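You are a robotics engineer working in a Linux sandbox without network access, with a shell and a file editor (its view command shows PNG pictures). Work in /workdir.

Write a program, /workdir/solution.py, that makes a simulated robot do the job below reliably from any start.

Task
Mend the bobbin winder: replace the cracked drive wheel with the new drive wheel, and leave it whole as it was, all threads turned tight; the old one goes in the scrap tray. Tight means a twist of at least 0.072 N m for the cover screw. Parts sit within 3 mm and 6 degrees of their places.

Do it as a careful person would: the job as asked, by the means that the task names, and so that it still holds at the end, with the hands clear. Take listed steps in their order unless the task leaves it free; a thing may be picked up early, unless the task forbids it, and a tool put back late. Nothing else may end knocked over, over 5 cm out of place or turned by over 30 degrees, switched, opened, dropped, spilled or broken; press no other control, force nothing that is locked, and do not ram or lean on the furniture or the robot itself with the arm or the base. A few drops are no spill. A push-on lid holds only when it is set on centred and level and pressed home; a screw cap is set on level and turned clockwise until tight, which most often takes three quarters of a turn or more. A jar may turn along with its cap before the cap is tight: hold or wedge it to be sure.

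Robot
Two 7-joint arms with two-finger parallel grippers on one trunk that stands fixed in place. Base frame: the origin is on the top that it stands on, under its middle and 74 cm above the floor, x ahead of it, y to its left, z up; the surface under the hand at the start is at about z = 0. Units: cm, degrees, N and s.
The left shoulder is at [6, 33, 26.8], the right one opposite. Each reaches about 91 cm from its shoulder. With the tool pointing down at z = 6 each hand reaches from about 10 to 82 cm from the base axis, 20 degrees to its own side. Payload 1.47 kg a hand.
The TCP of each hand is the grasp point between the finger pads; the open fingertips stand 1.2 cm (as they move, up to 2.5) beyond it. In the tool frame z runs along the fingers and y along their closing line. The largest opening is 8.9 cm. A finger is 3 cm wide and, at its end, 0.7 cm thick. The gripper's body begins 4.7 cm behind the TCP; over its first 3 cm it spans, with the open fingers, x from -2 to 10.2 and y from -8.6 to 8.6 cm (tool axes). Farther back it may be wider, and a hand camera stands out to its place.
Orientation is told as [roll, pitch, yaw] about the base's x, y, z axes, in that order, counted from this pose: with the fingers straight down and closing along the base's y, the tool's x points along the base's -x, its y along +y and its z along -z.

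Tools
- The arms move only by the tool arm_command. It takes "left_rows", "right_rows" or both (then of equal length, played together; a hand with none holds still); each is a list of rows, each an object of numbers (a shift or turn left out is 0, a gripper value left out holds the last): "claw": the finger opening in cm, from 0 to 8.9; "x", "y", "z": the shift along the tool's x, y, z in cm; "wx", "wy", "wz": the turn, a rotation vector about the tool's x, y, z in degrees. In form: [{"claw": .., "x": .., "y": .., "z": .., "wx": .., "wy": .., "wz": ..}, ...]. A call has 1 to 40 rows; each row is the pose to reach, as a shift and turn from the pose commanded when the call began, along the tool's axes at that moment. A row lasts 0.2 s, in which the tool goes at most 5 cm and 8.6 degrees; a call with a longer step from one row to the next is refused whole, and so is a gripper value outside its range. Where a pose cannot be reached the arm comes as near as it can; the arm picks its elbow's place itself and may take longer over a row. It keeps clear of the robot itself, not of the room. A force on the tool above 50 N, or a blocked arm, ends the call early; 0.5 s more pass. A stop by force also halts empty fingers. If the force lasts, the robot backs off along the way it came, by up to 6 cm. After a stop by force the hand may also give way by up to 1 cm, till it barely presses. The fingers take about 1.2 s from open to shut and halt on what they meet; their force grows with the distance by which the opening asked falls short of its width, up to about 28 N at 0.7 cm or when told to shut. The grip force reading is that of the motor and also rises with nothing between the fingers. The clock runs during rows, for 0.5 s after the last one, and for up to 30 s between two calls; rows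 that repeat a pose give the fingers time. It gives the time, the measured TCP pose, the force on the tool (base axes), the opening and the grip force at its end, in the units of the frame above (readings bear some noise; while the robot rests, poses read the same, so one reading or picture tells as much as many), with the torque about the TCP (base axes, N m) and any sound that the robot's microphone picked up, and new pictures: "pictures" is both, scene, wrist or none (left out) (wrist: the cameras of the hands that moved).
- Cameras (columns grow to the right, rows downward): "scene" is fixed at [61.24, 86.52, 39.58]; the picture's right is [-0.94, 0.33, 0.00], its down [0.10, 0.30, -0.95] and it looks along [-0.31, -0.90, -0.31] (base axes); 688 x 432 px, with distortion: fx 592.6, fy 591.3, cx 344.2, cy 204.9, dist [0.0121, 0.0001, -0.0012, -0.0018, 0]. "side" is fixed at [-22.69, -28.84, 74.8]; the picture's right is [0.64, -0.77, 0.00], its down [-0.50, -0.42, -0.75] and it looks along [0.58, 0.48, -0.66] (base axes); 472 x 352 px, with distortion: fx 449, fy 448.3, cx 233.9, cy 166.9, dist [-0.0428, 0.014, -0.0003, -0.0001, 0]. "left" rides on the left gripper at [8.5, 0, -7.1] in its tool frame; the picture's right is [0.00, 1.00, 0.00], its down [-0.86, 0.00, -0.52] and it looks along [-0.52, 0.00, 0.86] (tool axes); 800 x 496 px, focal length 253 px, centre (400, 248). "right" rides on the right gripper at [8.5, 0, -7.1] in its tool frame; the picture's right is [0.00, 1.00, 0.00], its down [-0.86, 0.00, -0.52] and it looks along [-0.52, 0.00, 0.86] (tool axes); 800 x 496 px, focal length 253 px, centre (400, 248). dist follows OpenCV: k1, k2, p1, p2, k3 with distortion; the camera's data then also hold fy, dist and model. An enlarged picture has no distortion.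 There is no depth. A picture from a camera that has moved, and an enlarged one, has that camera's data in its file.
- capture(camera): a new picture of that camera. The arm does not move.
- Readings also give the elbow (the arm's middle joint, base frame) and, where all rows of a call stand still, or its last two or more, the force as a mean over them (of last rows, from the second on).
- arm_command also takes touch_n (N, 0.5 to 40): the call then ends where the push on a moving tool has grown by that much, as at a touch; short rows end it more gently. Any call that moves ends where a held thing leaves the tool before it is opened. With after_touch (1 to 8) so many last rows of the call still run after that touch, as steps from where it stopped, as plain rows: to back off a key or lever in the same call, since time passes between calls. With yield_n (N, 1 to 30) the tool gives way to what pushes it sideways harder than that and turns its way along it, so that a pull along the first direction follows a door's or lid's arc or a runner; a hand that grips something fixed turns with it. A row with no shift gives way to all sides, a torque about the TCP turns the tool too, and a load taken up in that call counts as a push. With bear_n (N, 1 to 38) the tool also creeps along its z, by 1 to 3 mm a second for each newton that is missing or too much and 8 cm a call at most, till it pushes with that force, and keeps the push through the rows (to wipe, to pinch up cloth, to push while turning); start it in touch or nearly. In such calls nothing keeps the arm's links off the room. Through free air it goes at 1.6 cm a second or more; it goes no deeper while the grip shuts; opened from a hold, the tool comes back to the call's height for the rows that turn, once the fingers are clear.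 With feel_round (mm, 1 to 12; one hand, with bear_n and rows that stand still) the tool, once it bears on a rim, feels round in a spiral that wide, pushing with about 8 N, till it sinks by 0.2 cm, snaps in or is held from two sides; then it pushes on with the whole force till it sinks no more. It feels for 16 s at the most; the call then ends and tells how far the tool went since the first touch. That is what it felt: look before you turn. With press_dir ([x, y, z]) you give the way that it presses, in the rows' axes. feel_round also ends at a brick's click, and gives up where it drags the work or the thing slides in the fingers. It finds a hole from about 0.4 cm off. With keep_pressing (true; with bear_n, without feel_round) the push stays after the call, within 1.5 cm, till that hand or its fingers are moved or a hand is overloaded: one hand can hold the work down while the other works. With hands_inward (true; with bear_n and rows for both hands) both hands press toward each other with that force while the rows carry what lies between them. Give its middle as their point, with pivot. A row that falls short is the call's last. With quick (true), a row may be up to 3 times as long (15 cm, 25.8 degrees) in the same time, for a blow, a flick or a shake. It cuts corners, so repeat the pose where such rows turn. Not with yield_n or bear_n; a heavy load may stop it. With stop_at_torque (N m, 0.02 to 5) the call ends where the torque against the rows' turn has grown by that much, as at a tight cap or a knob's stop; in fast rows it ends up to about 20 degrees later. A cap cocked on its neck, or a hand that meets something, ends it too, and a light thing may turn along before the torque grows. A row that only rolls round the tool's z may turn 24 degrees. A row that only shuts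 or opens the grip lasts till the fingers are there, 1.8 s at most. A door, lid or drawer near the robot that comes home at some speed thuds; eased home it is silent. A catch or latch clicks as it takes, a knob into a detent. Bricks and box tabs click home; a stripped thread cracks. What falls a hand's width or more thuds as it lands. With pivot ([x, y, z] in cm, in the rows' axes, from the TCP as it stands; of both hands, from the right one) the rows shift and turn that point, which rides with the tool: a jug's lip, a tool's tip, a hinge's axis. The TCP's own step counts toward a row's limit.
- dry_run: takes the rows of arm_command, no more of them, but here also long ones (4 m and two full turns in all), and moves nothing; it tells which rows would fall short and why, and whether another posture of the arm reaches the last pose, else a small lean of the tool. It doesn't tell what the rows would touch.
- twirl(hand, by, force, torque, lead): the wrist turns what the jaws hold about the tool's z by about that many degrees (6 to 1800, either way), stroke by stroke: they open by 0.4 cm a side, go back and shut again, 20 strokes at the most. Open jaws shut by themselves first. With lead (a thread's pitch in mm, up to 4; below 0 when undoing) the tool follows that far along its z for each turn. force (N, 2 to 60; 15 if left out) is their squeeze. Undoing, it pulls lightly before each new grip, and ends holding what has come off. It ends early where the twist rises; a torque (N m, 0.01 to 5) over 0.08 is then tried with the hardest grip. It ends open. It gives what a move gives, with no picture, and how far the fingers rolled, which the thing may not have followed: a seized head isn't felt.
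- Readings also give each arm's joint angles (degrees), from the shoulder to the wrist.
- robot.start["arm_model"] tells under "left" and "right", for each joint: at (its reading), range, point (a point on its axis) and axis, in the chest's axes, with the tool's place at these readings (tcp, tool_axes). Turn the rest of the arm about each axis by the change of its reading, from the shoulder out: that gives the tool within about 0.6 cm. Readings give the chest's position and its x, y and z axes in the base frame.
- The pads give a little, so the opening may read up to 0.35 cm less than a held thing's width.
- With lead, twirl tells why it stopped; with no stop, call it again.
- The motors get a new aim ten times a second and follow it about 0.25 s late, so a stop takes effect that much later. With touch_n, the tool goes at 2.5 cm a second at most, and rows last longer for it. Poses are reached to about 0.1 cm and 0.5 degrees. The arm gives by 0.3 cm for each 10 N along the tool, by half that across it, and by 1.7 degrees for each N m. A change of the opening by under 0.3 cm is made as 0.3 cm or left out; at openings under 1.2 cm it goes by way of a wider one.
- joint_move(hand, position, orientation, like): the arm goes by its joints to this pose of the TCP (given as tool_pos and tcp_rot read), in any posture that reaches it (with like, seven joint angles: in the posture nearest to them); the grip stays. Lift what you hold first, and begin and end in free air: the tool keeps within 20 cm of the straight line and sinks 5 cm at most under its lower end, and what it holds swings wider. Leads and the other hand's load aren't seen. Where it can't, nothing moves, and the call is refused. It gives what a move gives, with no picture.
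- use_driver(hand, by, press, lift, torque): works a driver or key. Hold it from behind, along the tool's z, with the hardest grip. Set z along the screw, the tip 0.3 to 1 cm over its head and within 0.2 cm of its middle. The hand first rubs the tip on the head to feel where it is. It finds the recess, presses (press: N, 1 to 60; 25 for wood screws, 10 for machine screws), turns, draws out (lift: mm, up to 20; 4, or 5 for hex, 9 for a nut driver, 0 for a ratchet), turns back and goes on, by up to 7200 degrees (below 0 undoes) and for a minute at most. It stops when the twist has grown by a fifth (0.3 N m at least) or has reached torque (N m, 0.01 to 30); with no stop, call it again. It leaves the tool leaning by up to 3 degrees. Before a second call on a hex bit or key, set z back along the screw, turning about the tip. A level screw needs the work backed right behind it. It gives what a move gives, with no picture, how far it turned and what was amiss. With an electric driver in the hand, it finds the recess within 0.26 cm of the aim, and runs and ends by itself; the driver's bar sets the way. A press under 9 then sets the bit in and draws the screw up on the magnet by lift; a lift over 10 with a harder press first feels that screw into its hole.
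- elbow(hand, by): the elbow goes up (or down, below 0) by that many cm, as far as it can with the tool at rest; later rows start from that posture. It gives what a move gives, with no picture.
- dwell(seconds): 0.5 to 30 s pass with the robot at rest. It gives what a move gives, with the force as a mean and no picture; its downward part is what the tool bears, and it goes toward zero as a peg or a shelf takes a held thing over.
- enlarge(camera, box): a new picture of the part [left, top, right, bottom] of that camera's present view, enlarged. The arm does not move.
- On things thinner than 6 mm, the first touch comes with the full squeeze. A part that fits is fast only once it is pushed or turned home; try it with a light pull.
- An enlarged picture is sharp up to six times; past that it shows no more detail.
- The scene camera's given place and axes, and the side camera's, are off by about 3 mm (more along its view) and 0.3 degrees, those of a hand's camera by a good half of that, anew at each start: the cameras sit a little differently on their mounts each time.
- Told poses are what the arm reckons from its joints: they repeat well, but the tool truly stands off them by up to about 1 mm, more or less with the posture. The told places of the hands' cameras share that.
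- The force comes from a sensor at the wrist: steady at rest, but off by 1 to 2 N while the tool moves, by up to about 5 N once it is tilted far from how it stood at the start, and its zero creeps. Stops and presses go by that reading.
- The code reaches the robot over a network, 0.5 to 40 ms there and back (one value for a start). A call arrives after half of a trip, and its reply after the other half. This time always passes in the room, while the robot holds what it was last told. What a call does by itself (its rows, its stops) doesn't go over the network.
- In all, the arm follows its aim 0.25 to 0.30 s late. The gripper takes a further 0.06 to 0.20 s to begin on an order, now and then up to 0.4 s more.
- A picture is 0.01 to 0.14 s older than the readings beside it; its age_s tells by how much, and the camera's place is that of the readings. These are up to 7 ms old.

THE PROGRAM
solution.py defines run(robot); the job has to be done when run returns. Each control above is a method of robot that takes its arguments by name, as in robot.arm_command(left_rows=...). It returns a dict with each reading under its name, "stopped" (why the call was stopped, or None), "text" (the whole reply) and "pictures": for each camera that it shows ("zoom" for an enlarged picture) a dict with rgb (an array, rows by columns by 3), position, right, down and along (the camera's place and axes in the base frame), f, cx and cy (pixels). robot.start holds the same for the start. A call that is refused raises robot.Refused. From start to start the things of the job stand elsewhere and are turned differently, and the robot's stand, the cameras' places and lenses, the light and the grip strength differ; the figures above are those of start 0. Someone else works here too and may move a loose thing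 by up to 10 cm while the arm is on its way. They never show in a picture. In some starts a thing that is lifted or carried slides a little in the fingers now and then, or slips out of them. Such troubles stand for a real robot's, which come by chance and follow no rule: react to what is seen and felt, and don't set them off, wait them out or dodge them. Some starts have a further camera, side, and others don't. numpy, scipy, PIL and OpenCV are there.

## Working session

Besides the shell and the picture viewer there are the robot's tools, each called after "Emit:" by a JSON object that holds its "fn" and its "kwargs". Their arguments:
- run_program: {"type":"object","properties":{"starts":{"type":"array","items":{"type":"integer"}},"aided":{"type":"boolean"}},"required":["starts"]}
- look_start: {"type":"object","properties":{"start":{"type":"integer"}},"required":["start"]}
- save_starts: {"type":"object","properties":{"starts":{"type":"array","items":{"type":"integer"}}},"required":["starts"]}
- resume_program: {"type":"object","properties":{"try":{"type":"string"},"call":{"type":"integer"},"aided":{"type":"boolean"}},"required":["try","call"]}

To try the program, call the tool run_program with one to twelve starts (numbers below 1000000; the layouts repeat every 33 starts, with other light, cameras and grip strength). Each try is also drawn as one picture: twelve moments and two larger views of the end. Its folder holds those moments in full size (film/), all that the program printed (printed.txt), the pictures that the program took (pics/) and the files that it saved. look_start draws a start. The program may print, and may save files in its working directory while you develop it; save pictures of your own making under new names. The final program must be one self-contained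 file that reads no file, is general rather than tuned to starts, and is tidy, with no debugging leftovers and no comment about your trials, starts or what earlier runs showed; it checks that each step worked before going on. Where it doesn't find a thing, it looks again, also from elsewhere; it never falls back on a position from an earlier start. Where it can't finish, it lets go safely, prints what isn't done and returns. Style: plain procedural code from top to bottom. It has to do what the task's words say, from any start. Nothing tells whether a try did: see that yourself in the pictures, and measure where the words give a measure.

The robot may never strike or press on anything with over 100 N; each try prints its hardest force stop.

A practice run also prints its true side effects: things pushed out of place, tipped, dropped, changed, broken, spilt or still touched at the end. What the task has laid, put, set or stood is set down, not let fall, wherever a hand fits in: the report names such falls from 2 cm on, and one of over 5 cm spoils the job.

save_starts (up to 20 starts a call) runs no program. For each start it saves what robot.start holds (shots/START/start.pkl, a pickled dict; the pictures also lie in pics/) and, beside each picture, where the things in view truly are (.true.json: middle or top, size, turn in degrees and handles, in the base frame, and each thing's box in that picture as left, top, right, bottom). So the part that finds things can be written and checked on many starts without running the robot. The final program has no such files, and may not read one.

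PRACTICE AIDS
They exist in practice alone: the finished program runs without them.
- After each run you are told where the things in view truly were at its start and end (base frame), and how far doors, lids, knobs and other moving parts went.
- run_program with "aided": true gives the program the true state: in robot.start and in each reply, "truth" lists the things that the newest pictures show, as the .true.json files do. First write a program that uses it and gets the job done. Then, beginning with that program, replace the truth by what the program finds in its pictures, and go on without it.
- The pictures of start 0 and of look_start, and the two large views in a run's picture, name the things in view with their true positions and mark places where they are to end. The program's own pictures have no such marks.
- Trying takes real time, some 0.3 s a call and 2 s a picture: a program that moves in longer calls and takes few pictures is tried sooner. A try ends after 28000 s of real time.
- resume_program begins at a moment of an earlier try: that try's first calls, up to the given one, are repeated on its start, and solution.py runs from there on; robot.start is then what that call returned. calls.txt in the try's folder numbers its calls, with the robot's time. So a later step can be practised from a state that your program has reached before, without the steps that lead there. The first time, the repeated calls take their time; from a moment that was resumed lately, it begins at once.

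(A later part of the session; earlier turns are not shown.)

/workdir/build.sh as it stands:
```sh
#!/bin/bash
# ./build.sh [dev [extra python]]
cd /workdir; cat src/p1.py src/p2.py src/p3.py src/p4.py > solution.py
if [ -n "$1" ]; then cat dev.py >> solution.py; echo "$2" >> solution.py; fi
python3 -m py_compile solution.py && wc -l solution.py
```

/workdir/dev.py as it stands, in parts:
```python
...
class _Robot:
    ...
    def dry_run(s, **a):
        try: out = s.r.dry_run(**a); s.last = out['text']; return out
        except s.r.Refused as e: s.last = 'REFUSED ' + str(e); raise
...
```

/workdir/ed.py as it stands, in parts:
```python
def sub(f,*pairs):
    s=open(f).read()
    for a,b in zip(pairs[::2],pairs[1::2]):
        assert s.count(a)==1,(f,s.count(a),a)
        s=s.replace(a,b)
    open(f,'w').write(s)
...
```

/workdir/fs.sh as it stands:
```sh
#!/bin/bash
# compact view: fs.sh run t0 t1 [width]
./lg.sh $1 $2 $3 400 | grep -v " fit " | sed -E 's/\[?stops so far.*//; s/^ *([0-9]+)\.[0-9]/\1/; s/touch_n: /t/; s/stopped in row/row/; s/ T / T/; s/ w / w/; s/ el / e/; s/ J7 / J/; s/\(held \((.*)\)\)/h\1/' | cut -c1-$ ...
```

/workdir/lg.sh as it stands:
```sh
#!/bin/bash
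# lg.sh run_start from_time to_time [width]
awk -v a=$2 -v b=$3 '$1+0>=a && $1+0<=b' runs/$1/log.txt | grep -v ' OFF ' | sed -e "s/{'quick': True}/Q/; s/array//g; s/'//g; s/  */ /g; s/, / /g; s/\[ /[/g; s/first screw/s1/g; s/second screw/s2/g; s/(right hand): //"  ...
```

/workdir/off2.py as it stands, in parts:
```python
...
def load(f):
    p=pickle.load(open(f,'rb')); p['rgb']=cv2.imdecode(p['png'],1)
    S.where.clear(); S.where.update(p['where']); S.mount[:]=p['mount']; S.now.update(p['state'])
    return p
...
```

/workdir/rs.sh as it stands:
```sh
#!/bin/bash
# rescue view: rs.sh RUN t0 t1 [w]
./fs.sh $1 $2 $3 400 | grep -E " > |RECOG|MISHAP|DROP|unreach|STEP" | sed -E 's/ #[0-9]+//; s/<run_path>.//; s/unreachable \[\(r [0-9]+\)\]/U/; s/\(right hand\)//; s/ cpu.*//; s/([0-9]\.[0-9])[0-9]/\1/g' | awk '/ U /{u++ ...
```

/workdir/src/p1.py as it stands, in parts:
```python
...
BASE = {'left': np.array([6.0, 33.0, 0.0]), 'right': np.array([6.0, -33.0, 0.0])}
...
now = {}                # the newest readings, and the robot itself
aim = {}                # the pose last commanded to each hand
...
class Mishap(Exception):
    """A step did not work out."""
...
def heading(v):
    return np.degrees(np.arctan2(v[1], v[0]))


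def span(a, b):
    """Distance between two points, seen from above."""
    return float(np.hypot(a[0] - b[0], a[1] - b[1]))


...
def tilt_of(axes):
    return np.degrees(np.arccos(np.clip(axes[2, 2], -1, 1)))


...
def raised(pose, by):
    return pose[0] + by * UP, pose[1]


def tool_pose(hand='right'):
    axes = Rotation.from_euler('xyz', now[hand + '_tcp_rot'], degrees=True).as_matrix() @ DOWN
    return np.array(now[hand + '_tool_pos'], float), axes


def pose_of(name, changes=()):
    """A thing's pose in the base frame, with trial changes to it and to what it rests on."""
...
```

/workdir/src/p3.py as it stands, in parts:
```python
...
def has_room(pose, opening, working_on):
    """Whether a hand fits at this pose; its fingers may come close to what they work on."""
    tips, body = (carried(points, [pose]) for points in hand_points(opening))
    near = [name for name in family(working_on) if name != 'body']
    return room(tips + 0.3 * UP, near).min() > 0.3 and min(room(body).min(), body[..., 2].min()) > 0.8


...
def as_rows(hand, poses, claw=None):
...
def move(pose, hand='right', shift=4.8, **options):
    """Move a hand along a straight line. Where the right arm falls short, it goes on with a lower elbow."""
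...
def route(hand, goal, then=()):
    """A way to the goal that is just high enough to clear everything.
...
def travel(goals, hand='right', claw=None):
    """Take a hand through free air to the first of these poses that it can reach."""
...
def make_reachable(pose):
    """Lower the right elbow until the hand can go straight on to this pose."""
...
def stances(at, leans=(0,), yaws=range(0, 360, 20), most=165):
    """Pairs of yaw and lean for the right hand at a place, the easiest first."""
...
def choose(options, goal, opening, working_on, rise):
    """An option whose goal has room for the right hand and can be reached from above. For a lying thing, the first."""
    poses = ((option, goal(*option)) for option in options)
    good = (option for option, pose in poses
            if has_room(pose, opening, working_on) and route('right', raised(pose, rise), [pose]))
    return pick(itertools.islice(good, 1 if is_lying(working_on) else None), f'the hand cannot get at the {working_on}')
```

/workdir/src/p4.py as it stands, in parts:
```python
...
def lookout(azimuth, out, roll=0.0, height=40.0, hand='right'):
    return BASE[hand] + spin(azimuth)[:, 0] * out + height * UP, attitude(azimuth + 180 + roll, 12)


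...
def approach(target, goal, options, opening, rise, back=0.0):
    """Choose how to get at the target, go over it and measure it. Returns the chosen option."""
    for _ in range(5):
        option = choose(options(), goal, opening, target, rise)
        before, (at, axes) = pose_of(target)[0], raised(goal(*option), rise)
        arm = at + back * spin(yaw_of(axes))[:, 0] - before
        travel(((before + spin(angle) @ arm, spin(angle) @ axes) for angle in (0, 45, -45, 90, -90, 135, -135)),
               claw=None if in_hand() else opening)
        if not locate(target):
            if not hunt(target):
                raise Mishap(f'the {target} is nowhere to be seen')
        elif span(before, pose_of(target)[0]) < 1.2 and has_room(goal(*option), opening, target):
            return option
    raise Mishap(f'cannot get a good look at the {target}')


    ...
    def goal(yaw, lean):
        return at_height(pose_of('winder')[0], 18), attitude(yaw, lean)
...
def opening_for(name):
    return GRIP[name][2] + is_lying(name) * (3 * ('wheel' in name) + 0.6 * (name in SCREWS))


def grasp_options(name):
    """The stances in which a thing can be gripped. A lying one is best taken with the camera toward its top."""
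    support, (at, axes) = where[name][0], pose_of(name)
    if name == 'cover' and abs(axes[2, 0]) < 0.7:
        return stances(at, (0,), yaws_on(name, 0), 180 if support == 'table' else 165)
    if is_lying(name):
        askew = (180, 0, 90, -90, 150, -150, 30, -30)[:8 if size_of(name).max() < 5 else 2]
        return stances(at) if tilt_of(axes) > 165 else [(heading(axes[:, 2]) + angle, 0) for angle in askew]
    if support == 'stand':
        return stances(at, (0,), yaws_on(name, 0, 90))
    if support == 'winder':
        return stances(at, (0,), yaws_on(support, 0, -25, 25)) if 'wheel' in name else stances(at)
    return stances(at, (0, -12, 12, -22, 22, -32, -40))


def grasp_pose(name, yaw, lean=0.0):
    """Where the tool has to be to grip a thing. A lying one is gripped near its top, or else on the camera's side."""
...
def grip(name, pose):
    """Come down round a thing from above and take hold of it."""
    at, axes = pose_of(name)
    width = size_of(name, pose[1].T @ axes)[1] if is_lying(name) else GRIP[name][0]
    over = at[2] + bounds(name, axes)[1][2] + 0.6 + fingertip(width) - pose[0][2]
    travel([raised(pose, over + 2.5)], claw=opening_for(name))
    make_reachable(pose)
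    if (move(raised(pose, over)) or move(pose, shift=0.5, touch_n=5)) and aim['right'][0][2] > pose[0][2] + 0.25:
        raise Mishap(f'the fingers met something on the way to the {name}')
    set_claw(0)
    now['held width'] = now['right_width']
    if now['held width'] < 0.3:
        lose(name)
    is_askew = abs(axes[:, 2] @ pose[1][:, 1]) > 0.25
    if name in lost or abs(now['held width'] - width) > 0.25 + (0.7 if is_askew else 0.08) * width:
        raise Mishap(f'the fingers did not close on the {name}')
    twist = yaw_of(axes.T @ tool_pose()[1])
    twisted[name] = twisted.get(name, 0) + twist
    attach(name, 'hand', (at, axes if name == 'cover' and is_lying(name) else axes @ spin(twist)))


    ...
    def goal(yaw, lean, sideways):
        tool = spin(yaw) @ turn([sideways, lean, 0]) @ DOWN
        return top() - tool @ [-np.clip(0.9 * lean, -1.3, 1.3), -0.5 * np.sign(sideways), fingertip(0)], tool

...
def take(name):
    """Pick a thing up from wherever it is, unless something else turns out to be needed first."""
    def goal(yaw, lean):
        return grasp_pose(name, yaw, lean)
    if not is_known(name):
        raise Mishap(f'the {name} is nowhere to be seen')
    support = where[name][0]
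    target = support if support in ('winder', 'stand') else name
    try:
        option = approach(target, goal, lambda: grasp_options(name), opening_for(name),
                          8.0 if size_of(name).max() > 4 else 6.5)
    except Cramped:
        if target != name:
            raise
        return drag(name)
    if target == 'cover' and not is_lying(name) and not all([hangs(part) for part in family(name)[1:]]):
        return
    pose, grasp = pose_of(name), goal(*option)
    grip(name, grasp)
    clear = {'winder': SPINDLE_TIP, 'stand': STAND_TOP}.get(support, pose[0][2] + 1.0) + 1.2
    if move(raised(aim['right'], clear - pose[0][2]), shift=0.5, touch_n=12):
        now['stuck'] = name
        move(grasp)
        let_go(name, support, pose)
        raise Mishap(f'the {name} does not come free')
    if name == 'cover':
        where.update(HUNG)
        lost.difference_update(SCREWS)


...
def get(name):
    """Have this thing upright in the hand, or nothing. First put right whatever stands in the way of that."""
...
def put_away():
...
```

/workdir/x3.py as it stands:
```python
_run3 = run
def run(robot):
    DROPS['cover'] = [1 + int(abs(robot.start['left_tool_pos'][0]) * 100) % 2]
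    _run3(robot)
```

Emit:
{"fn": "run_program", "kwargs": {"starts": [78,79,80,81,82,84,86,87], "aided": true}}

```text
start 78: the program ran to its end; ended at 599 s after 588 calls; force stops 0; side effects: none; picture: runs/055_start78/film.png
truly, at the start (base frame, cm): bobbin winder middle [32.9, -13.7, 5.5], turned -4.0 degrees; new drive wheel middle [40.5, -38.9, 1.1], turned -108.0 degrees; wheel cover middle [29.9, -13.4, 6.9], turned -4.0 degrees; bobbin middle [29.9, -13.4, 10.0], turned -4.0 degrees; cover screw middle [25.5, -13.1, 8.0], turned -4.0 degrees; cover screw middle [34.3, -13.8, 8.0], turned -4.0 degrees; bobbin collar middle [29.9, -13.4, 9.0], turned -4.0 degrees; scrap top [16.5, -2.0, 0.4], turned -27.0 degrees; leaflet middle [52.5, 9.0, 13.3], turned -30.0 degrees; cross screwdriver middle [52.3, -24.5, 7.8], turned -38.0 degrees; scrap tray middle [16.5, -2.0, 1.1], turned -27.0 degrees
truly, at the end (base frame, cm): bobbin winder middle [32.9, -13.7, 5.5], turned -4.0 degrees; new drive wheel middle [29.9, -13.4, 6.9], turned -67.0 degrees; wheel cover middle [58.9, -34.4, 1.5], turned -71.0 degrees; bobbin middle [32.9, -29.3, 0.6], turned -44.0 degrees; cover screw middle [43.5, -20.8, 0.4], turned 41.0 degrees; cover screw middle [57.4, -30.3, 2.5], turned -6.0 degrees; bobbin collar middle [31.9, 0.5, 0.5], turned 78.0 degrees; cracked drive wheel middle [16.6, -1.9, 1.5], turned 35.0 degrees; scrap top [16.5, -1.9, 0.4], turned -27.0 degrees; leaflet middle [52.5, 9.0, 13.3], turned -30.0 degrees; cross screwdriver middle [52.3, -24.5, 7.8], turned -38.0 degrees
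Trying again: the cover slipped out of the fingers.
  t 346.2 step 9
Trying again: the second screw slipped out of the fingers.
  t 427.2 step 9
Trying again: the second screw is nowhere to be seen.
  t 538.0 step 9
Stopped: the hand cannot get at the second screw. Not done: put the cover on; run the first screw in; run the second screw in; tighten the first screw; tighten the second screw; put the screwdriver back; put the collar on; press the collar home; put the bobbin on.
t 599.0 cpu 133

start 79: the program ran to its end; ended at 1343 s after 1142 calls; force stops 0; side effects: none; picture: runs/055_start79/film.png
truly, at the start (base frame, cm): bobbin winder middle [22.1, -15.9, 5.5], turned -83.0 degrees; new drive wheel middle [-0.2, -18.2, 1.1], turned -47.0 degrees; wheel cover middle [21.7, -12.9, 6.9], turned -83.0 degrees; bobbin middle [21.7, -12.9, 10.0], turned -83.0 degrees; cover screw middle [21.2, -8.5, 8.0], turned -83.0 degrees; cover screw middle [22.3, -17.3, 8.0], turned -83.0 degrees; bobbin collar middle [21.8, -12.9, 9.0], turned -83.0 degrees; scrap top [13.0, 2.7, 0.4], turned -66.0 degrees; cross screwdriver middle [25.2, -40.6, 7.8], turned -85.0 degrees; leaflet middle [45.0, -25.6, 13.3], turned -96.0 degrees
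truly, at the end (base frame, cm): bobbin winder middle [22.1, -15.9, 5.5], turned -83.0 degrees; new drive wheel middle [21.8, -12.9, 6.9], turned -93.0 degrees; wheel cover middle [33.2, -13.2, 1.5], turned -90.0 degrees; bobbin middle [27.8, 4.1, 0.6], turned -63.0 degrees; cover screw middle [33.2, -8.9, 2.5], turned -35.0 degrees; cover screw middle [33.3, -17.5, 2.5], turned 144.0 degrees; bobbin collar middle [31.9, -1.5, 0.5], turned 0.0 degrees; cracked drive wheel middle [12.9, 2.9, 1.5], turned -75.0 degrees; scrap top [13.0, 2.8, 0.4], turned -66.0 degrees; leaflet middle [46.2, -26.1, 13.3], turned -98.0 degrees; cross screwdriver middle [25.2, -40.6, 7.8], turned -85.0 degrees; scrap tray middle [13.0, 2.8, 1.1], turned -66.0 degrees
Trying again: the cover slipped out of the fingers.
  t 404.9 step 9
Trying again: cannot get a good hold of the cover.
  t 687.1 step 9
Trying again: cannot get a good hold of the cover.
  t 1006.5 step 9
Stopped: cannot get a good hold of the cover. Not done: put the cover on; run the first screw in; run the second screw in; tighten the first screw; tighten the second screw; put the screwdriver back; put the collar on; press the collar home; put the bobbin on.
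t 1343.4 cpu 464

start 80: the program ran to its end; ended at 349 s after 259 calls; force stops 0; side effects: none; picture: runs/055_start80/film.png
truly, at the start (base frame, cm): bobbin winder middle [23.5, -8.6, 5.5], turned -2.0 degrees; new drive wheel middle [26.7, -28.1, 1.1], turned -121.0 degrees; wheel cover middle [20.5, -8.5, 6.9], turned -2.0 degrees; bobbin middle [20.5, -8.5, 10.0], turned -2.0 degrees; cover screw middle [16.1, -8.3, 8.0], turned -2.0 degrees; cover screw middle [24.9, -8.7, 8.0], turned -2.0 degrees; bobbin collar middle [20.5, -8.5, 9.0], turned -2.0 degrees; scrap top [11.4, 14.0, 0.4], turned -82.0 degrees; cross screwdriver middle [42.5, -24.9, 7.8], turned -46.0 degrees; leaflet middle [44.6, 3.1, 13.3], turned -47.0 degrees; scrap tray middle [11.4, 14.0, 1.1], turned -82.0 degrees
truly, at the end (base frame, cm): bobbin winder middle [23.5, -8.6, 5.5], turned -2.0 degrees; new drive wheel middle [17.3, -30.4, 1.1], turned -121.0 degrees; wheel cover middle [34.1, -31.6, 1.5], turned -52.0 degrees; bobbin middle [24.5, 2.5, 0.6], turned 37.0 degrees; cover screw middle [29.7, -32.4, 0.3], turned 152.0 degrees; cover screw middle [36.8, -35.0, 2.5], turned 91.0 degrees; bobbin collar middle [38.6, -11.4, 0.5], turned 8.0 degrees; cracked drive wheel middle [20.5, -8.5, 6.9], turned -2.0 degrees; scrap top [11.4, 14.0, 0.4], turned -82.0 degrees; cross screwdriver middle [42.5, -24.9, 7.8], turned -46.0 degrees; leaflet middle [44.6, 3.1, 13.3], turned -47.0 degrees
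Trying again: the cover slipped out of the fingers.
  t 282.8 step 6
Trying again: the hand cannot get at the first screw.
  t 331.3 step 6
Trying again: the hand cannot get at the first screw.
  t 338.8 step 6
Stopped: the hand cannot get at the first screw. Not done: take the cover off; lay the cracked wheel in the scrap tray; fit the new wheel; put the cover on; run the first screw in; run the second screw in; tighten the first screw; tighten the second screw; put the screwdriver back; put the collar on; press the collar home; put the bobbin on.
t 349.4 cpu 44

start 81: the program ran to its end; ended at 802 s after 624 calls; force stops 0; side effects: none; picture: runs/055_start81/film.png
truly, at the start (base frame, cm): bobbin winder middle [24.1, -23.5, 5.5], turned 11.0 degrees; new drive wheel middle [29.3, -44.9, 1.1], turned 14.0 degrees; wheel cover middle [21.2, -24.1, 6.9], turned 11.0 degrees; bobbin middle [21.2, -24.1, 10.0], turned 11.0 degrees; cover screw middle [16.9, -24.9, 8.0], turned 11.0 degrees; cover screw middle [25.5, -23.2, 8.0], turned 11.0 degrees; bobbin collar middle [21.2, -24.0, 9.0], turned 11.0 degrees; scrap top [9.3, -11.3, 0.4], turned -47.0 degrees; leaflet middle [44.3, 7.7, 13.3], turned -54.0 degrees; cross screwdriver middle [52.9, -29.9, 7.8], turned -38.0 degrees
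truly, at the end (base frame, cm): bobbin winder middle [24.1, -23.5, 5.5], turned 11.0 degrees; new drive wheel middle [21.2, -24.1, 6.9], turned 70.0 degrees; wheel cover middle [21.2, -24.1, 6.9], turned 9.0 degrees; bobbin middle [21.2, -24.1, 10.0], turned 1.0 degrees; cover screw middle [16.9, -24.9, 8.0], turned 147.0 degrees; cover screw middle [25.5, -23.2, 8.0], turned 95.0 degrees; bobbin collar middle [21.2, -24.1, 9.0], turned -170.0 degrees; cracked drive wheel middle [9.2, -11.4, 1.5], turned 57.0 degrees; scrap top [9.3, -11.3, 0.4], turned -47.0 degrees; scrap tray middle [9.3, -11.3, 1.1], turned -47.0 degrees; leaflet middle [44.3, 7.7, 13.3], turned -54.0 degrees; cross screwdriver middle [52.9, -29.8, 7.8], turned -38.0 degrees
Trying again: the cover slipped out of the fingers.
  t 383.3 step 9
The bobbin winder is mended.
t 802.3 cpu 84

start 82: the program ran to its end; ended at 868 s after 525 calls; force stops 1, the hardest at 50 N; side effects: none; picture: runs/055_start82/film.png
truly, at the start (base frame, cm): bobbin winder middle [20.0, -18.9, 5.5], turned -92.0 degrees; new drive wheel middle [35.0, -32.3, 1.1], turned 44.0 degrees; wheel cover middle [20.1, -15.9, 6.9], turned -92.0 degrees; bobbin middle [20.1, -15.9, 10.0], turned -92.0 degrees; cover screw middle [20.3, -11.5, 8.0], turned -92.0 degrees; cover screw middle [19.9, -20.3, 8.0], turned -92.0 degrees; bobbin collar middle [20.1, -15.9, 9.0], turned -92.0 degrees; scrap top [26.7, 8.9, 0.4], turned -70.0 degrees; leaflet middle [54.6, -9.0, 13.3], turned -42.0 degrees; cross screwdriver middle [50.2, -32.8, 7.8], turned -51.0 degrees; scrap tray middle [26.7, 8.9, 1.1], turned -70.0 degrees
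truly, at the end (base frame, cm): bobbin winder middle [20.0, -18.9, 5.5], turned -92.0 degrees; new drive wheel middle [35.3, -32.5, 1.1], turned 42.0 degrees; wheel cover middle [29.1, -47.0, 5.4], turned -120.0 degrees; bobbin middle [35.5, -17.3, 0.6], turned -103.0 degrees; cover screw middle [35.3, -29.7, 0.3], turned -95.0 degrees; cover screw middle [31.8, -38.6, 0.4], turned -146.0 degrees; bobbin collar middle [32.2, -10.9, 0.5], turned 39.0 degrees; cracked drive wheel middle [20.1, -15.9, 6.9], turned -92.0 degrees; scrap top [26.7, 8.9, 0.4], turned -70.0 degrees; cross screwdriver middle [50.2, -32.8, 7.8], turned -51.0 degrees; scrap tray middle [26.7, 8.9, 1.1], turned -70.0 degrees
Trying again: the cover slipped out of the fingers.
  t 303.9 step 6
Trying again: cannot get a good look at the cover.
  t 645.4 step 6
Trying again: cannot get a good look at the cover.
  t 748.0 step 6
Stopped: cannot get a good look at the cover. Not done: take the cover off; lay the cracked wheel in the scrap tray; fit the new wheel; put the cover on; run the first screw in; run the second screw in; tighten the first screw; tighten the second screw; put the screwdriver back; put the collar on; press the collar home; put the bobbin on.
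t 868.1 cpu 423

start 84: the program ran to its end; ended at 958 s after 852 calls; force stops 0; side effects: none; picture: runs/055_start84/film.png
truly, at the start (base frame, cm): bobbin winder middle [27.3, -23.9, 5.5], turned -105.0 degrees; new drive wheel middle [9.7, -16.5, 1.1], turned -28.0 degrees; wheel cover middle [28.1, -21.0, 6.9], turned -105.0 degrees; bobbin middle [28.1, -21.0, 10.0], turned -105.0 degrees; cover screw middle [29.3, -16.8, 8.0], turned -105.0 degrees; cover screw middle [26.9, -25.3, 8.0], turned -105.0 degrees; bobbin collar middle [28.1, -21.0, 9.0], turned -105.0 degrees; scrap top [20.9, -2.6, 0.4], turned 34.0 degrees; cross screwdriver middle [24.0, -46.9, 7.8], turned -89.0 degrees; leaflet middle [49.9, -17.9, 13.3], turned -90.0 degrees; scrap tray middle [20.9, -2.6, 1.1], turned 34.0 degrees
truly, at the end (base frame, cm): bobbin winder middle [27.2, -24.0, 5.5], turned -105.0 degrees; new drive wheel middle [27.9, -21.1, 6.9], turned 17.0 degrees; wheel cover middle [28.0, -21.1, 6.9], turned 73.0 degrees; bobbin middle [27.9, -21.1, 10.0], turned -85.0 degrees; cover screw middle [26.8, -25.3, 8.0], turned 104.0 degrees; cover screw middle [29.9, -6.1, 0.4], turned 48.0 degrees; bobbin collar middle [28.0, -21.1, 9.0], turned -6.0 degrees; cracked drive wheel middle [21.0, -2.6, 1.5], turned -95.0 degrees; scrap top [20.9, -2.6, 0.4], turned 35.0 degrees; leaflet middle [49.9, -18.0, 13.3], turned -90.0 degrees; cross screwdriver middle [23.7, -47.1, 7.8], turned -89.0 degrees; scrap tray middle [20.9, -2.6, 1.1], turned 35.0 degrees
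Trying again: the fingers did not close on the new wheel.
  t 341.2 step 8
Trying again: the new wheel slipped out of the fingers.
  t 391.0 step 8
Trying again: the cover slipped out of the fingers.
  t 435.4 step 9
Trying again: the second screw is not tight yet.
  t 812.6 step 13
Trying again: the second screw is not tight yet.
  t 838.1 step 13
Trying again: the second screw is not tight yet.
  t 864.5 step 13
Trying again: the fingers met something on the way to the bobbin.
  t 935.4 step 17
The bobbin winder is mended.
t 958.2 cpu 104

start 86: the program ran to its end; ended at 821 s after 894 calls; force stops 0; side effects: none; picture: runs/055_start86/film.png
truly, at the start (base frame, cm): bobbin winder middle [14.0, 6.9, 5.5], turned -82.0 degrees; new drive wheel middle [18.9, -16.9, 1.1], turned 166.0 degrees; wheel cover middle [13.6, 9.9, 6.9], turned -82.0 degrees; bobbin middle [13.6, 9.9, 10.0], turned -82.0 degrees; cover screw middle [13.0, 14.2, 8.0], turned -82.0 degrees; bobbin collar middle [13.6, 9.9, 9.0], turned -82.0 degrees; scrap top [29.3, 24.6, 0.4], turned -82.0 degrees; leaflet middle [55.3, -1.8, 13.3], turned -74.0 degrees; cross screwdriver middle [38.2, -24.0, 7.8], turned -85.0 degrees; scrap tray middle [29.3, 24.6, 1.1], turned -82.0 degrees
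truly, at the end (base frame, cm): bobbin winder middle [14.0, 6.9, 5.5], turned -82.0 degrees; new drive wheel middle [18.9, -16.9, 1.1], turned 166.0 degrees; wheel cover middle [34.4, 4.3, 1.5], turned -73.0 degrees; bobbin middle [31.9, 7.6, 0.6], turned -108.0 degrees; cover screw middle [33.0, 8.4, 2.5], turned -151.0 degrees; cover screw middle [35.6, 0.1, 2.5], turned -14.0 degrees; bobbin collar middle [30.6, -2.4, 0.5], turned 93.0 degrees; cracked drive wheel middle [13.6, 9.9, 6.9], turned -82.0 degrees; scrap top [29.3, 24.6, 0.4], turned -82.0 degrees; cross screwdriver middle [38.2, -24.0, 7.8], turned -85.0 degrees
Trying again: the cover slipped out of the fingers.
  t 289.4 step 6
Trying again: the first screw is nowhere to be seen.
  t 468.3 step 6
Trying again: the first screw is nowhere to be seen.
  t 637.1 step 6
Stopped: the first screw is nowhere to be seen. Not done: take the cover off; lay the cracked wheel in the scrap tray; fit the new wheel; put the cover on; run the first screw in; run the second screw in; tighten the first screw; tighten the second screw; put the screwdriver back; put the collar on; press the collar home; put the bobbin on.
t 820.7 cpu 371

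start 87: the program ran to its end; ended at 544 s after 787 calls; force stops 0; side effects: none; picture: runs/055_start87/film.png
truly, at the start (base frame, cm): bobbin winder middle [25.3, -22.8, 5.5], turned -128.0 degrees; new drive wheel middle [13.9, -39.6, 1.1], turned 129.0 degrees; wheel cover middle [27.1, -20.4, 6.9], turned -128.0 degrees; bobbin middle [27.1, -20.4, 10.0], turned -128.0 degrees; cover screw middle [29.8, -16.9, 8.0], turned -128.0 degrees; cover screw middle [24.4, -23.9, 8.0], turned -128.0 degrees; bobbin collar middle [27.1, -20.4, 9.0], turned -128.0 degrees; scrap top [20.7, 0.0, 0.4], turned -59.0 degrees; leaflet middle [50.2, -20.3, 13.3], turned -99.0 degrees; cross screwdriver middle [24.1, -46.7, 7.8], turned -91.0 degrees; scrap tray middle [20.7, 0.0, 1.1], turned -59.0 degrees
truly, at the end (base frame, cm): bobbin winder middle [25.3, -22.8, 5.5], turned -128.0 degrees; new drive wheel middle [13.6, -39.7, 1.1], turned 127.0 degrees; wheel cover middle [34.2, 11.5, 1.5], turned -120.0 degrees; bobbin middle [34.2, -6.4, 0.6], turned -106.0 degrees; cover screw middle [36.3, 15.3, 2.5], turned -12.0 degrees; cover screw middle [31.9, 7.6, 2.5], turned -44.0 degrees; bobbin collar middle [36.2, -12.5, 0.5], turned 4.0 degrees; cracked drive wheel middle [20.7, -0.1, 1.5], turned -98.0 degrees; scrap top [20.7, 0.0, 0.4], turned -59.0 degrees; cross screwdriver middle [24.1, -46.7, 7.8], turned -91.0 degrees; leaflet middle [50.2, -20.3, 13.3], turned -99.0 degrees; scrap tray middle [20.7, 0.0, 1.1], turned -59.0 degrees
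Trying again: the hand cannot get at the new wheel.
  t 302.6 step 8
Trying again: the hand cannot get at the new wheel.
  t 394.0 step 8
Trying again: the right hand cannot get there.
  t 508.3 step 8
Stopped: the fingers did not close on the new wheel. Not done: fit the new wheel; put the cover on; run the first screw in; run the second screw in; tighten the first screw; tighten the second screw; put the screwdriver back; put the collar on; press the collar home; put the bobbin on.
t 543.6 cpu 219
```

```bash
cd /workdir
./rs.sh 055_start87 280 545 150 | head -50; ./lg.sh 055_start87 0 20 100 | grep "search new" 
```

```text
284 STEP old wheel scrap ()
284 > take old wheel 
302 STEP new wheel seat ()
302 > take new wheel 
302 U [13.6 -39.4 3.6] -240 (row 18: the arm would meet the robots body; short by 2.9 cm a
 (86 U)302 > drag new wheel 
302 U [13.6 -39.4 4.5] -240 (row 18: the arm would meet the robots body; short by 2.9 cm a
 (98 U)302 MISHAP Cramped: the hand cannot get at the new wheel
394 > take new wheel 
394 U [13.6 -39.4 3.6] -240 (row 18: the arm would meet the robots body; short by 2.9 cm a
 (86 U)394 > drag new wheel 
394 U [13.6 -39.4 4.5] -240 (row 18: the arm would meet the robots body; short by 2.9 cm a
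 (98 U)394 MISHAP Cramped: the hand cannot get at the new wheel
473 > take new wheel 
473 U [13.6 -39.4 3.6] -240 (row 16: the arm would meet the robots body; short by 3.1 cm a
 (86 U)508 MISHAP Mishap: the right hand cannot get there
513 > take new wheel 
513 U [13.9 -39.6 3.6] -240 (row 2: the arm would meet the robots body; short by 2.7 cm an
 6.7 #9 search new wheel 001_wide 0.57 [13.8 -39.6 0. ] 0
 6.7 #9 search new wheel 002_wide 0.62 [13.6 -39.4 0. ] 0
```

```bash
cd /workdir && t=$(grep "STEP new wheel" runs/046_start21/log.txt | awk '{print int($1)}'); ./fs.sh 046_start21 $t $((t+14)) 130 | grep -v unreach | head -9; ./lg.sh 055_start87 302 303 260 | grep unreach | sed -E 's/.*unreachable \[\(r ([0-9]+)\)\]/\1/; s/the arm would meet the//; s/\(1 is at the shoulder\)//; s/ degrees.*//' | sed -n '18,86p' | awk 'NR%3==1' ; ./fs.sh 055_start87 473 545 140 | grep -v unreach | sed -E 's/F \[[^]]*\] T[-0-9.]+ //' | head -22
```

```text
311 #207 r 2 [20.61 -0.09 9.07] [0.2 0.2 -120.1] F [0.2 0.1 0.2] T-0.01 w3.4 e56 J3 
311 #208 STEP new wheel seat ()
21 [13.68 -39.54 3.86] -240 (row 18:  robots body; short by 4.2 cm and 0.0
21 [13.63 -39.56 3.86] -260 (row 18:  robots body; short by 2.9 cm and 0.0
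21 [13.63 -39.24 3.86] 80 (row 18:  robots body; short by 2.4 cm and 0.0
21 [13.75 -39.34 3.86] -160 (row 18:  robots body; short by 3.2 cm and 0.0
21 [13.73 -39.29 3.86] -140 (row 18:  robots body; short by 4.2 cm and 0.0
21 [13.68 -39.26 3.86] -120 (row 18:  robots body; short by 4.1 cm and 0.0
21 [13.63 -39.24 3.86] -100 (row 18:  robots body; short by 2.5 cm and 0.0
21 [13.63 -39.56 3.86] -80 (row 18:  robots body; short by 3.8 cm and 0.0
22 [13.45 -39.34 3.86] -20 (row 19:  robots body; short by 4.6 cm and 0.0
21 [13.52 -39.26 3.86] -60 (row 17:  robots body; short by 0.5 cm and 0.0
21 [13.33 -39.3 3.98] -200 (row 17:  robots body; short by 1.8 cm and 0.0
21 [13.89 -39.4 3.98] -180 (row 20:  robots body; short by 6.6 cm and 0.0
21 [13.65 -39.12 3.98] 80 (row 18:  robots body; short by 4.4 cm and 0.0
21 [13.74 -39.15 3.98] 60 (row 18:  robots body; short by 3.8 cm and 0.0
21 [13.82 -39.22 3.98] 40 (row 18:  robots body; short by 1.9 cm and 0.0
21 [13.87 -39.3 3.98] 20 (row 18:  robots body; short by 1.5 cm and 0.0
21 [13.89 -39.4 3.98] 0 (row 18:  robots body; short by 1.3 cm and 0.0
21 [13.46 -39.15 3.98] -60 (row 17:  robots body; short by 4.2 cm and 0.0
21 [13.47 -40.12 4.01] 80 (row 20:  robots body; short by 6.1 cm and 0.0
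21 [12.91 -39.65 4.01] 20 (row 18:  robots body; short by 4.8 cm and 0.0
21 [13.23 -38.77 4.01] -60 (row 17:  robots body; short by 4.1 cm and 0.0
22 [13.06 -40.33 3.98] 60 (row 21:  robots body; short by 6.9 cm and 0.0
21 [12.53 -39.4 3.98] 0 (row 17:  robots body; short by 1.9 cm and 0.0
473 #589 elbow [-0.31 -34.9 55.8]
473 #589 > take new wheel 
507 #677 r 19 Q [13.67 -39.58 11.94] [-0.4 -22.1 120.1] w3.4 e46 J24 [head pan tilt: [-21.2 63.1]]
508 #678 elbow [-8.2 -16.42 47.12]
508 #679 measured new wheel True [13.93 -39.68 0.01] 0.0 [3.3 3.3] [(ive wheel [13.9 -39.6 1.1] 129.0 0) (eel cover [34.2 11.5 1.5] -120.0 0
508 #680 MISHAP <run_path>.Mishap: the right hand cannot get there
508 #682 truth [(in winder [25.3 -22.8 5.5] -128.0 0) (ive wheel [13.9 -39.6 1.1] 129.0 0) (eel cover [34.2 11.5 1.5] -120.0 0) (bobbin [34.
509 #683 r 1 [13.69 -39.6 11.92] [-0.4 -21.9 120.2] w6.41 e47 J9 [head pan tilt: [-21.2 63.1]]
512 #684 r 2 {t10} [13.68 -39.63 16.94] [-0.4 -21.9 120.1] w6.41 e46 J9 [head pan tilt: [-21.2 63.1]]
513 #685 elbow [-8.7 -15.29 45.69]
513 #685 > take new wheel 
528 #771 r 1 Q [14.07 -39.92 12.02] [-0.1 -22.2 120.0] w3.4 e48 J9 [head pan tilt: [-21.2 63.1]]
528 #772 measured new wheel True [13.94 -39.68 0.03] 0.0 [3.3 3.3] [(ive wheel [13.9 -39.6 1.1] 129.0 0) (eel cover [34.2 11.5 1.5] -120.0 0
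529 #774 r 1 Q [14.11 -39.92 7.73] [0.0 -22.2 120.0] w3.4 e50 J8 [head pan tilt: [-21.2 63.1]]
530 #776 r 1 [14.03 -39.99 5.16] [0.1 -22.1 120.0] w3.4 e52 J0 [head pan tilt: [-21.2 63.1]]
531 #777 r 3 {t5} [14.08 -39.94 4.74] [0.0 -22.0 120.0] w3.4 e52 J-4 [head pan tilt: [-21.2 63.1]]
532 #778 elbow [1.29 -17.91 52.0]
533 #779 r 2 {t5} [14.08 -39.93 4.74] [0.0 -22.0 120.0] w3.4 e52 J-4 [head pan tilt: [-21.2 63.1]]
534 #780 elbow [1.29 -17.91 52.0]
534 #781 r 2 {t5} [14.08 -39.93 4.74] [0.0 -22.0 120.0] w3.4 e52 J-4 [head pan tilt: [-21.2 63.1]]
535 #782 elbow [1.29 -17.91 52.0]
536 #783 r 2 {t5} [14.08 -39.93 4.74] [0.0 -22.0 120.0] w3.4 e52 J-4 [head pan tilt: [-21.2 63.1]]
```

```bash
cd /workdir && ./fs.sh 046_start21 312 375 130 | grep -v unreach | sed -E 's/F \[[^]]*\] T[-0-9.]+ //; s/\[head.*//' | head -12; ./fs.sh 055_start87 536 545 140 | grep -v "unreach\|truth" | sed -E 's/F \[[^]]*\] T[-0-9.]+ //; s/\[head.*//' | head -5; python3 - <<'E'
import glob,json,numpy as np,re
# distances of the new wheel from the right base in all known layouts
seen={}
for f in glob.glob('/workdir/shots/*/pics/*.true.json')+glob.glob('/workdir/shots/*/*.true.json'):
    s=int(f.split('/')[3])%33; d=json.load(open(f)); d=d if isinstance(d,list) else d.get('things',[])
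    for t in d:
        if 'new drive' in t['name']:
            c=t.get('centre') or t.get('middle'); seen[s]=(round(np.hypot(c[0]-6,c[1]+33),1),round(np.degrees(np.arctan2(c[1]+33,c[0]-6))),round(np.hypot(c[0],c[1]),1))
print(sorted([(float(v[0]),v[1],float(v[2]),k) for k,v in seen.items()])[:10],len(seen))
E
```

```text
333 #256 r 22 Q [13.79 -40.04 12.08] [0.2 -22.0 119.9] w3.4 e45 J29 
335 #257 elbow [-12.88 -21.51 46.69]
335 #258 measured new wheel True [13.92 -39.66 0.01] 0.0 [3.3 3.3] [(ive wheel [13.9 -39.6 1.1] 129.0 0) (eel cover [39.1 -55.3 1.
336 #260 r 1 Q [14.09 -39.88 8.11] [0.2 -22.1 120.0] w3.4 e49 J20 
336 #262 r 1 [14.03 -39.83 5.59] [0.1 -22.2 120.1] w3.4 e51 J19 
338 #263 r 4 {t5} [14.1 -39.93 4.05] [0.1 -22.0 120.0] w3.4 e51 J29 
339 #264 r 1 [14.1 -39.93 4.04] [0.1 -22.0 120.0] w1.76 e51 J29 
341 #265 r 5 {t12} [14.08 -39.94 6.18] [0.1 -22.0 120.0] w1.76 e49 J30 h[13.9  -39.67 2.15] 
345 #268 r 14 Q [32.41 -37.61 6.27] [0.0 -22.0 139.9] w1.76 e56 J18 h[32.16 -37.41 2.24] 
347 #270 r 11 {t3} [32.36 -37.6 4.04] [0.1 -22.1 139.9] w1.76 e56 J15 h[32.1  -37.4  0.01] row 11 TOUCH 
349 #271 r 1 [32.36 -37.59 4.04] [0.1 -22.1 140.0] w3.36 e56 J15 
350 #272 r 2 [32.37 -37.59 9.01] [0.0 -21.9 140.0] w3.36 e56 J21 
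536 #783 r 2 {t5} [14.08 -39.93 4.74] [0.0 -22.0 120.0] w3.4 e52 J-4 
537 #784 elbow [1.29 -17.91 52.0]
538 #785 r 1 [14.2 -40.03 4.88] [-0.1 -21.8 120.1] w0.0 e52 J-4 
539 #786 r 1 [14.16 -40.05 4.76] [-0.1 -21.7 120.1] w2.0 e52 J-4 
543 #787 r 2 {t10} [14.06 -39.96 12.69] [-0.1 -21.7 120.1] w2.0 e46 J-4 
[(10.1, -50, 42.6, 5), (10.3, -40, 42.0, 21), (10.8, 9, 35.5, 29), (16.0, 113, 18.2, 13), (16.9, 77, 19.1, 18), (18.6, 67, 20.7, 27), (18.9, 101, 14.7, 30), (20.6, 51, 25.4, 20), (20.9, -11, 45.6, 7), (21.3, 13, 38.8, 14)] 31
```

```bash
cd /workdir && cat > x4.py <<'E'
import re
def probe():
    at = pose_of('new wheel')[0]; az = heading(at - BASE['right'])
    travel([lookout(az, 28, 0, 30)], claw=3.4)
    print('r', round(span(at, BASE['right']), 1), 'az', round(az), [(j['range']) for j in now['robot'].start['arm_model']['right']['joints']] if 'joints' in now['robot'].start['arm_model']['right'] else list(now['robot'].start['arm_model']['right']))
    shown = set()
    for hand, leans in (('right', (0, -12, -22, -32, 22, 32, 45, 60)), ('left', (0,))):
      for lean in leans:
        line = ''
        for roll in range(-180, 180, 15):
            pose = grasp_pose('new wheel', az + 180 + roll, lean)
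            t = now['robot'].dry_run(**{hand + '_rows': as_rows(hand, [raised(pose, 25), pose] if hand == 'left' else [pose])})['text']
            c = 'Y' if 'every row' in t else 'A' if 'another posture' in t else 'n'
            if c not in shown and c != 'Y': shown.add(c); print(' '.join(t.split())[:420])
            line += c + ('*' if has_room(pose, 3.4, 'new wheel') else ' ')
        print(hand[0], '%3d' % lean, line)
STEPS = STEPS[:1] + [('probe', None, probe)]
E
./build.sh dev "$(cat x4.py)"
```

```text
1906 solution.py
```

Emit:
{"fn": "run_program", "kwargs": {"starts": [87,5,29], "aided": true}}

```text
start 87: the program ran to its end; ended at 19 s after 230 calls; force stops 0; side effects: none; picture: runs/056_start87/film.png
truly, at the start (base frame, cm): bobbin winder middle [25.3, -22.8, 5.5], turned -128.0 degrees; new drive wheel middle [13.9, -39.6, 1.1], turned 129.0 degrees; wheel cover middle [27.1, -20.4, 6.9], turned -128.0 degrees; bobbin middle [27.1, -20.4, 10.0], turned -128.0 degrees; cover screw middle [29.8, -16.9, 8.0], turned -128.0 degrees; cover screw middle [24.4, -23.9, 8.0], turned -128.0 degrees; bobbin collar middle [27.1, -20.4, 9.0], turned -128.0 degrees; scrap top [20.7, 0.0, 0.4], turned -59.0 degrees; leaflet middle [50.2, -20.3, 13.3], turned -99.0 degrees; cross screwdriver middle [24.1, -46.7, 7.8], turned -91.0 degrees; scrap tray middle [20.7, 0.0, 1.1], turned -59.0 degrees
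truly, at the end (base frame, cm): bobbin winder middle [25.3, -22.8, 5.5], turned -128.0 degrees; new drive wheel middle [13.9, -39.6, 1.1], turned 129.0 degrees; wheel cover middle [27.1, -20.4, 6.9], turned -128.0 degrees; bobbin middle [27.1, -20.4, 10.0], turned -128.0 degrees; cover screw middle [29.8, -16.9, 8.0], turned -128.0 degrees; cover screw middle [24.4, -23.9, 8.0], turned -128.0 degrees; bobbin collar middle [27.1, -20.4, 9.0], turned -128.0 degrees; scrap top [20.7, 0.0, 0.4], turned -59.0 degrees; cross screwdriver middle [24.1, -46.7, 7.8], turned -91.0 degrees
r 9.8 az -41 ['at', 'range', 'point', 'axis', 'slides', 'tcp', 'tool_axes']
right hand would fall short: row 1 (row 1: joint 4, 7 at its end (1 is at the shoulder); short by 9.3 cm and 52.0 degrees; no clear posture reaches the last pose from here)
r   0 n*n*n*n*n*n*n*n*n*n*n*n*n n n n*n*n*n*n*n n*n*n*
r -12 n*n*n*n*n*n*n*n*n*n*n*n n n n n*n*n n n n n*n*n*
r -22 n*n*n*n*n*n*n*n*n*n*n*Y Y n n n*n n n n n n n*n*
r -32 n*n*n*n*n*n*n*n*n*n*n*Y Y n n n n n n n n n n*n*
r  22 n n*n*n*n*n*n*n*n*n*n*n*n*n*n*n*n*n*n*n*n*n*n*n*
r  32 n n n n n*n*n*n*n*n*n*n*n*n*n*n*n*n*n*n*n*n*n*n 
r  45 Y n n n n n n n n n n n*n*n*n*n*n*n*n*n*n*n*n Y 
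r  60 Y Y n n n n n n n n n n n*n*n*n*n*n*n*n*n*n Y Y 
l   0 n*n*n*n*n*n*n*n*n*n*n*n*n n n n*n*n*n*n*n n*n*n*
The bobbin winder is mended.
t 19.1 cpu 6

start 5: the program ran to its end; ended at 25 s after 230 calls; force stops 0; side effects: none; picture: runs/056_start5/film.png
truly, at the start (base frame, cm): bobbin winder middle [29.6, -14.6, 5.5], turned -23.0 degrees; new drive wheel middle [12.5, -40.7, 1.1], turned 105.0 degrees; wheel cover middle [26.9, -13.5, 6.9], turned -23.0 degrees; bobbin middle [26.9, -13.5, 10.0], turned -23.0 degrees; cover screw middle [30.9, -15.2, 8.0], turned -23.0 degrees; bobbin collar middle [26.9, -13.5, 9.0], turned -23.0 degrees; scrap top [18.8, 5.2, 0.4], turned -63.0 degrees; leaflet middle [51.2, -0.8, 13.3], turned -58.0 degrees; cross screwdriver middle [44.9, -35.2, 7.8], turned -52.0 degrees; scrap tray middle [18.8, 5.2, 1.1], turned -63.0 degrees
truly, at the end (base frame, cm): bobbin winder middle [29.6, -14.6, 5.5], turned -23.0 degrees; new drive wheel middle [12.5, -40.7, 1.1], turned 105.0 degrees; wheel cover middle [26.9, -13.5, 6.9], turned -23.0 degrees; bobbin middle [26.9, -13.5, 10.0], turned -23.0 degrees; cover screw middle [22.8, -11.7, 8.0], turned -23.0 degrees; cover screw middle [30.9, -15.2, 8.0], turned -23.0 degrees; bobbin collar middle [26.9, -13.5, 9.0], turned -23.0 degrees; scrap top [18.8, 5.2, 0.4], turned -63.0 degrees; cross screwdriver middle [44.9, -35.2, 7.8], turned -52.0 degrees; leaflet middle [51.2, -0.8, 13.3], turned -58.0 degrees
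r 10.0 az -52 ['at', 'range', 'point', 'axis', 'slides', 'tcp', 'tool_axes']
right hand would fall short: row 1 (row 1: joint 4, 7 at its end (1 is at the shoulder); short by 9.2 cm and 52.0 degrees; no clear posture reaches the last pose from here)
r   0 n*n*n*n*n*n*n*n*n*n*n*n*n*n*n*n*n*n*n*n*n*n*n*n*
r -12 n*n*n*n*n*n*n*n*n*n*n*n*n*n*n*n*n*n*n*n*n*n*n*n*
r -22 n*n*n*n*n*n*n*n*n*n*Y*Y*Y*Y*n*n*n*n*n*n*n*n*n*n*
r -32 n*n*n*n*n*n*n*n*n*n*Y*Y*Y*Y*n*n*n*n*n*n*n*n*n*n*
r  22 n*n*n*n*n*n*n*n*n*n*n*n*n*n*n*n*n*n*n*n*n*n*n*n*
r  32 n*n*n*n*n*n*n*n*n*n*n*n*n*n*n*n*n*n*n*n*n*n*n*n*
r  45 Y*Y*n*n*n*n*n*n*n*n*n*n*n*n*n*n*n*n*n*n*n*n*Y*Y*
r  60 Y*Y*Y*n*n*n*n*n*n*n*n*n*n*n*n*n*n*n*n*n*n*Y*Y*Y*
l   0 n*n*n*n*n*n*n*n*n*n*n*n*n*n*n*n*n*n*n*n*n*n*n*n*
The bobbin winder is mended.
t 25.0 cpu 6

start 29: the program ran to its end; ended at 20 s after 230 calls; force stops 0; side effects: none; picture: runs/056_start29/film.png
truly, at the start (base frame, cm): bobbin winder middle [22.9, -14.8, 5.5], turned -17.0 degrees; new drive wheel middle [16.7, -31.3, 1.1], turned -167.0 degrees; wheel cover middle [20.1, -14.0, 6.9], turned -17.0 degrees; bobbin middle [20.1, -14.0, 10.0], turned -17.0 degrees; cover screw middle [15.9, -12.6, 8.0], turned -17.0 degrees; cover screw middle [24.3, -15.3, 8.0], turned -17.0 degrees; bobbin collar middle [20.1, -14.0, 9.0], turned -17.0 degrees; scrap top [12.3, 9.3, 0.4], turned -66.0 degrees; leaflet middle [50.7, -2.8, 13.3], turned -60.0 degrees; cross screwdriver middle [49.9, -27.4, 7.8], turned -46.0 degrees; scrap tray middle [12.3, 9.3, 1.1], turned -66.0 degrees
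truly, at the end (base frame, cm): bobbin winder middle [22.9, -14.8, 5.5], turned -17.0 degrees; new drive wheel middle [16.7, -31.3, 1.1], turned -167.0 degrees; wheel cover middle [20.1, -14.0, 6.9], turned -17.0 degrees; bobbin middle [20.1, -14.0, 10.0], turned -17.0 degrees; cover screw middle [15.9, -12.6, 8.0], turned -17.0 degrees; cover screw middle [24.3, -15.3, 8.0], turned -17.0 degrees; bobbin collar middle [20.1, -14.0, 9.0], turned -17.0 degrees; scrap top [12.3, 9.3, 0.4], turned -66.0 degrees; cross screwdriver middle [49.9, -27.4, 7.8], turned -46.0 degrees; leaflet middle [50.7, -2.8, 13.3], turned -60.0 degrees
r 10.9 az 7 ['at', 'range', 'point', 'axis', 'slides', 'tcp', 'tool_axes']
right hand would fall short: row 1 (row 1: joint 4, 7 at its end (1 is at the shoulder); short by 8.7 cm and 49.0 degrees; no clear posture reaches the last pose from here)
r   0 n*n*n*n*n*n*n*n*n*n*n*n*n*n*n*n*n*n*n*n*n*n*n*n*
r -12 n*n*n*n*n*n*n*n*n*n*n*n*n*n*n*n*n*n*n*n*n*n*n*n*
r -22 n*n*n*n*n*n*n*n*n*n*Y*Y*Y*Y*Y n n n n n n*n*n*n*
r -32 n*n*n*n*n*n*n*n*n*n*Y*Y*Y*Y Y n n n n n n*n*n*n*
r  22 n*n*n*n*n*n*n*n*n*n*n*n*n*n*n*n*n*n*n*n*n*n*n*n*
r  32 n*n*n*n*n*n*n*n*n*n*n*n*n*n*n*n*n*n*n*n*n*n*n*n*
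r  45 Y*Y*Y*n*n*n*n*n*n*n*n*n*n*n*n*n*n*n*n*n*n*n*Y*Y*
r  60 Y*Y Y Y Y n n n n n*n*n*n*n*n*n*n*n*n*n*n*Y*Y*Y*
l   0 n*n*n*n*n*n*n*n*n*n*n*n*n*n*n*n*n*n*n*n*n*n*n*n*
The bobbin winder is mended.
t 20.1 cpu 6
```

```bash
cd /workdir && python3 - <<'E'
from ed import *
sub('src/p1.py','''def tool_pose(''','''def drawn_back(pose, by):
    """A tool's pose, drawn back along the fingers; raised instead where they lie rather level."""
    return (pose[0] - by * pose[1][:, 2], pose[1]) if tilt_of(pose[1]) > 135 else raised(pose, by)


def tool_pose(''')
sub('src/p3.py',"route('right', raised(pose, rise), [pose]))","route('right', drawn_back(pose, rise), [pose]))",
'''    tips, body = (carried''','''    if span(pose[0] - 31 * pose[1][:, 2], BASE['right']) < 16:     # the wrist
        return False
    tips, body = (carried''')
sub('src/p4.py',"pose_of(target)[0], raised(goal(*option), rise)","pose_of(target)[0], drawn_back(goal(*option), rise)",
"""    travel([raised(pose, over + 2.5)], claw=opening_for(name))
    make_reachable(pose)
    if (move(raised(pose, over)) or move(pose, shift=0.5, touch_n=5)) and aim['right'][0][2] > pose[0][2] + 0.25:
        raise Mishap(f'the fingers met something on the way to the {name}')
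""","""    travel([drawn_back(pose, over + 2.5)], claw=opening_for(name))
    make_reachable(pose)
    if not move(drawn_back(pose, over)):
        move(pose, shift=0.5, touch_n=5)
    if aim['right'][0][2] > pose[0][2] + 0.3:
        raise Mishap(f'the fingers do not get down round the {name}')
""",
"    return stances(at, (0, -12, 12, -22, 22, -32, -40))","    return stances(at, (0, -12, 12)) + stances(at, (-22, 22, -27, -32, -40), range(0, 360, 8))",
"""    if move(raised(aim['right'], clear - pose[0][2]), shift=0.5, touch_n=12):""","""    if move(drawn_back(aim['right'], 8.0) if option[1] else raised(aim['right'], clear - pose[0][2]), shift=0.5, touch_n=12):""")
E
cat > x5.py <<'E'
def trip(name):
    put_away()
STEPS=STEPS[:2]+[('x','new wheel',trip)]
E
./build.sh dev "$(cat x5.py)"
```

```text
1901 solution.py
```

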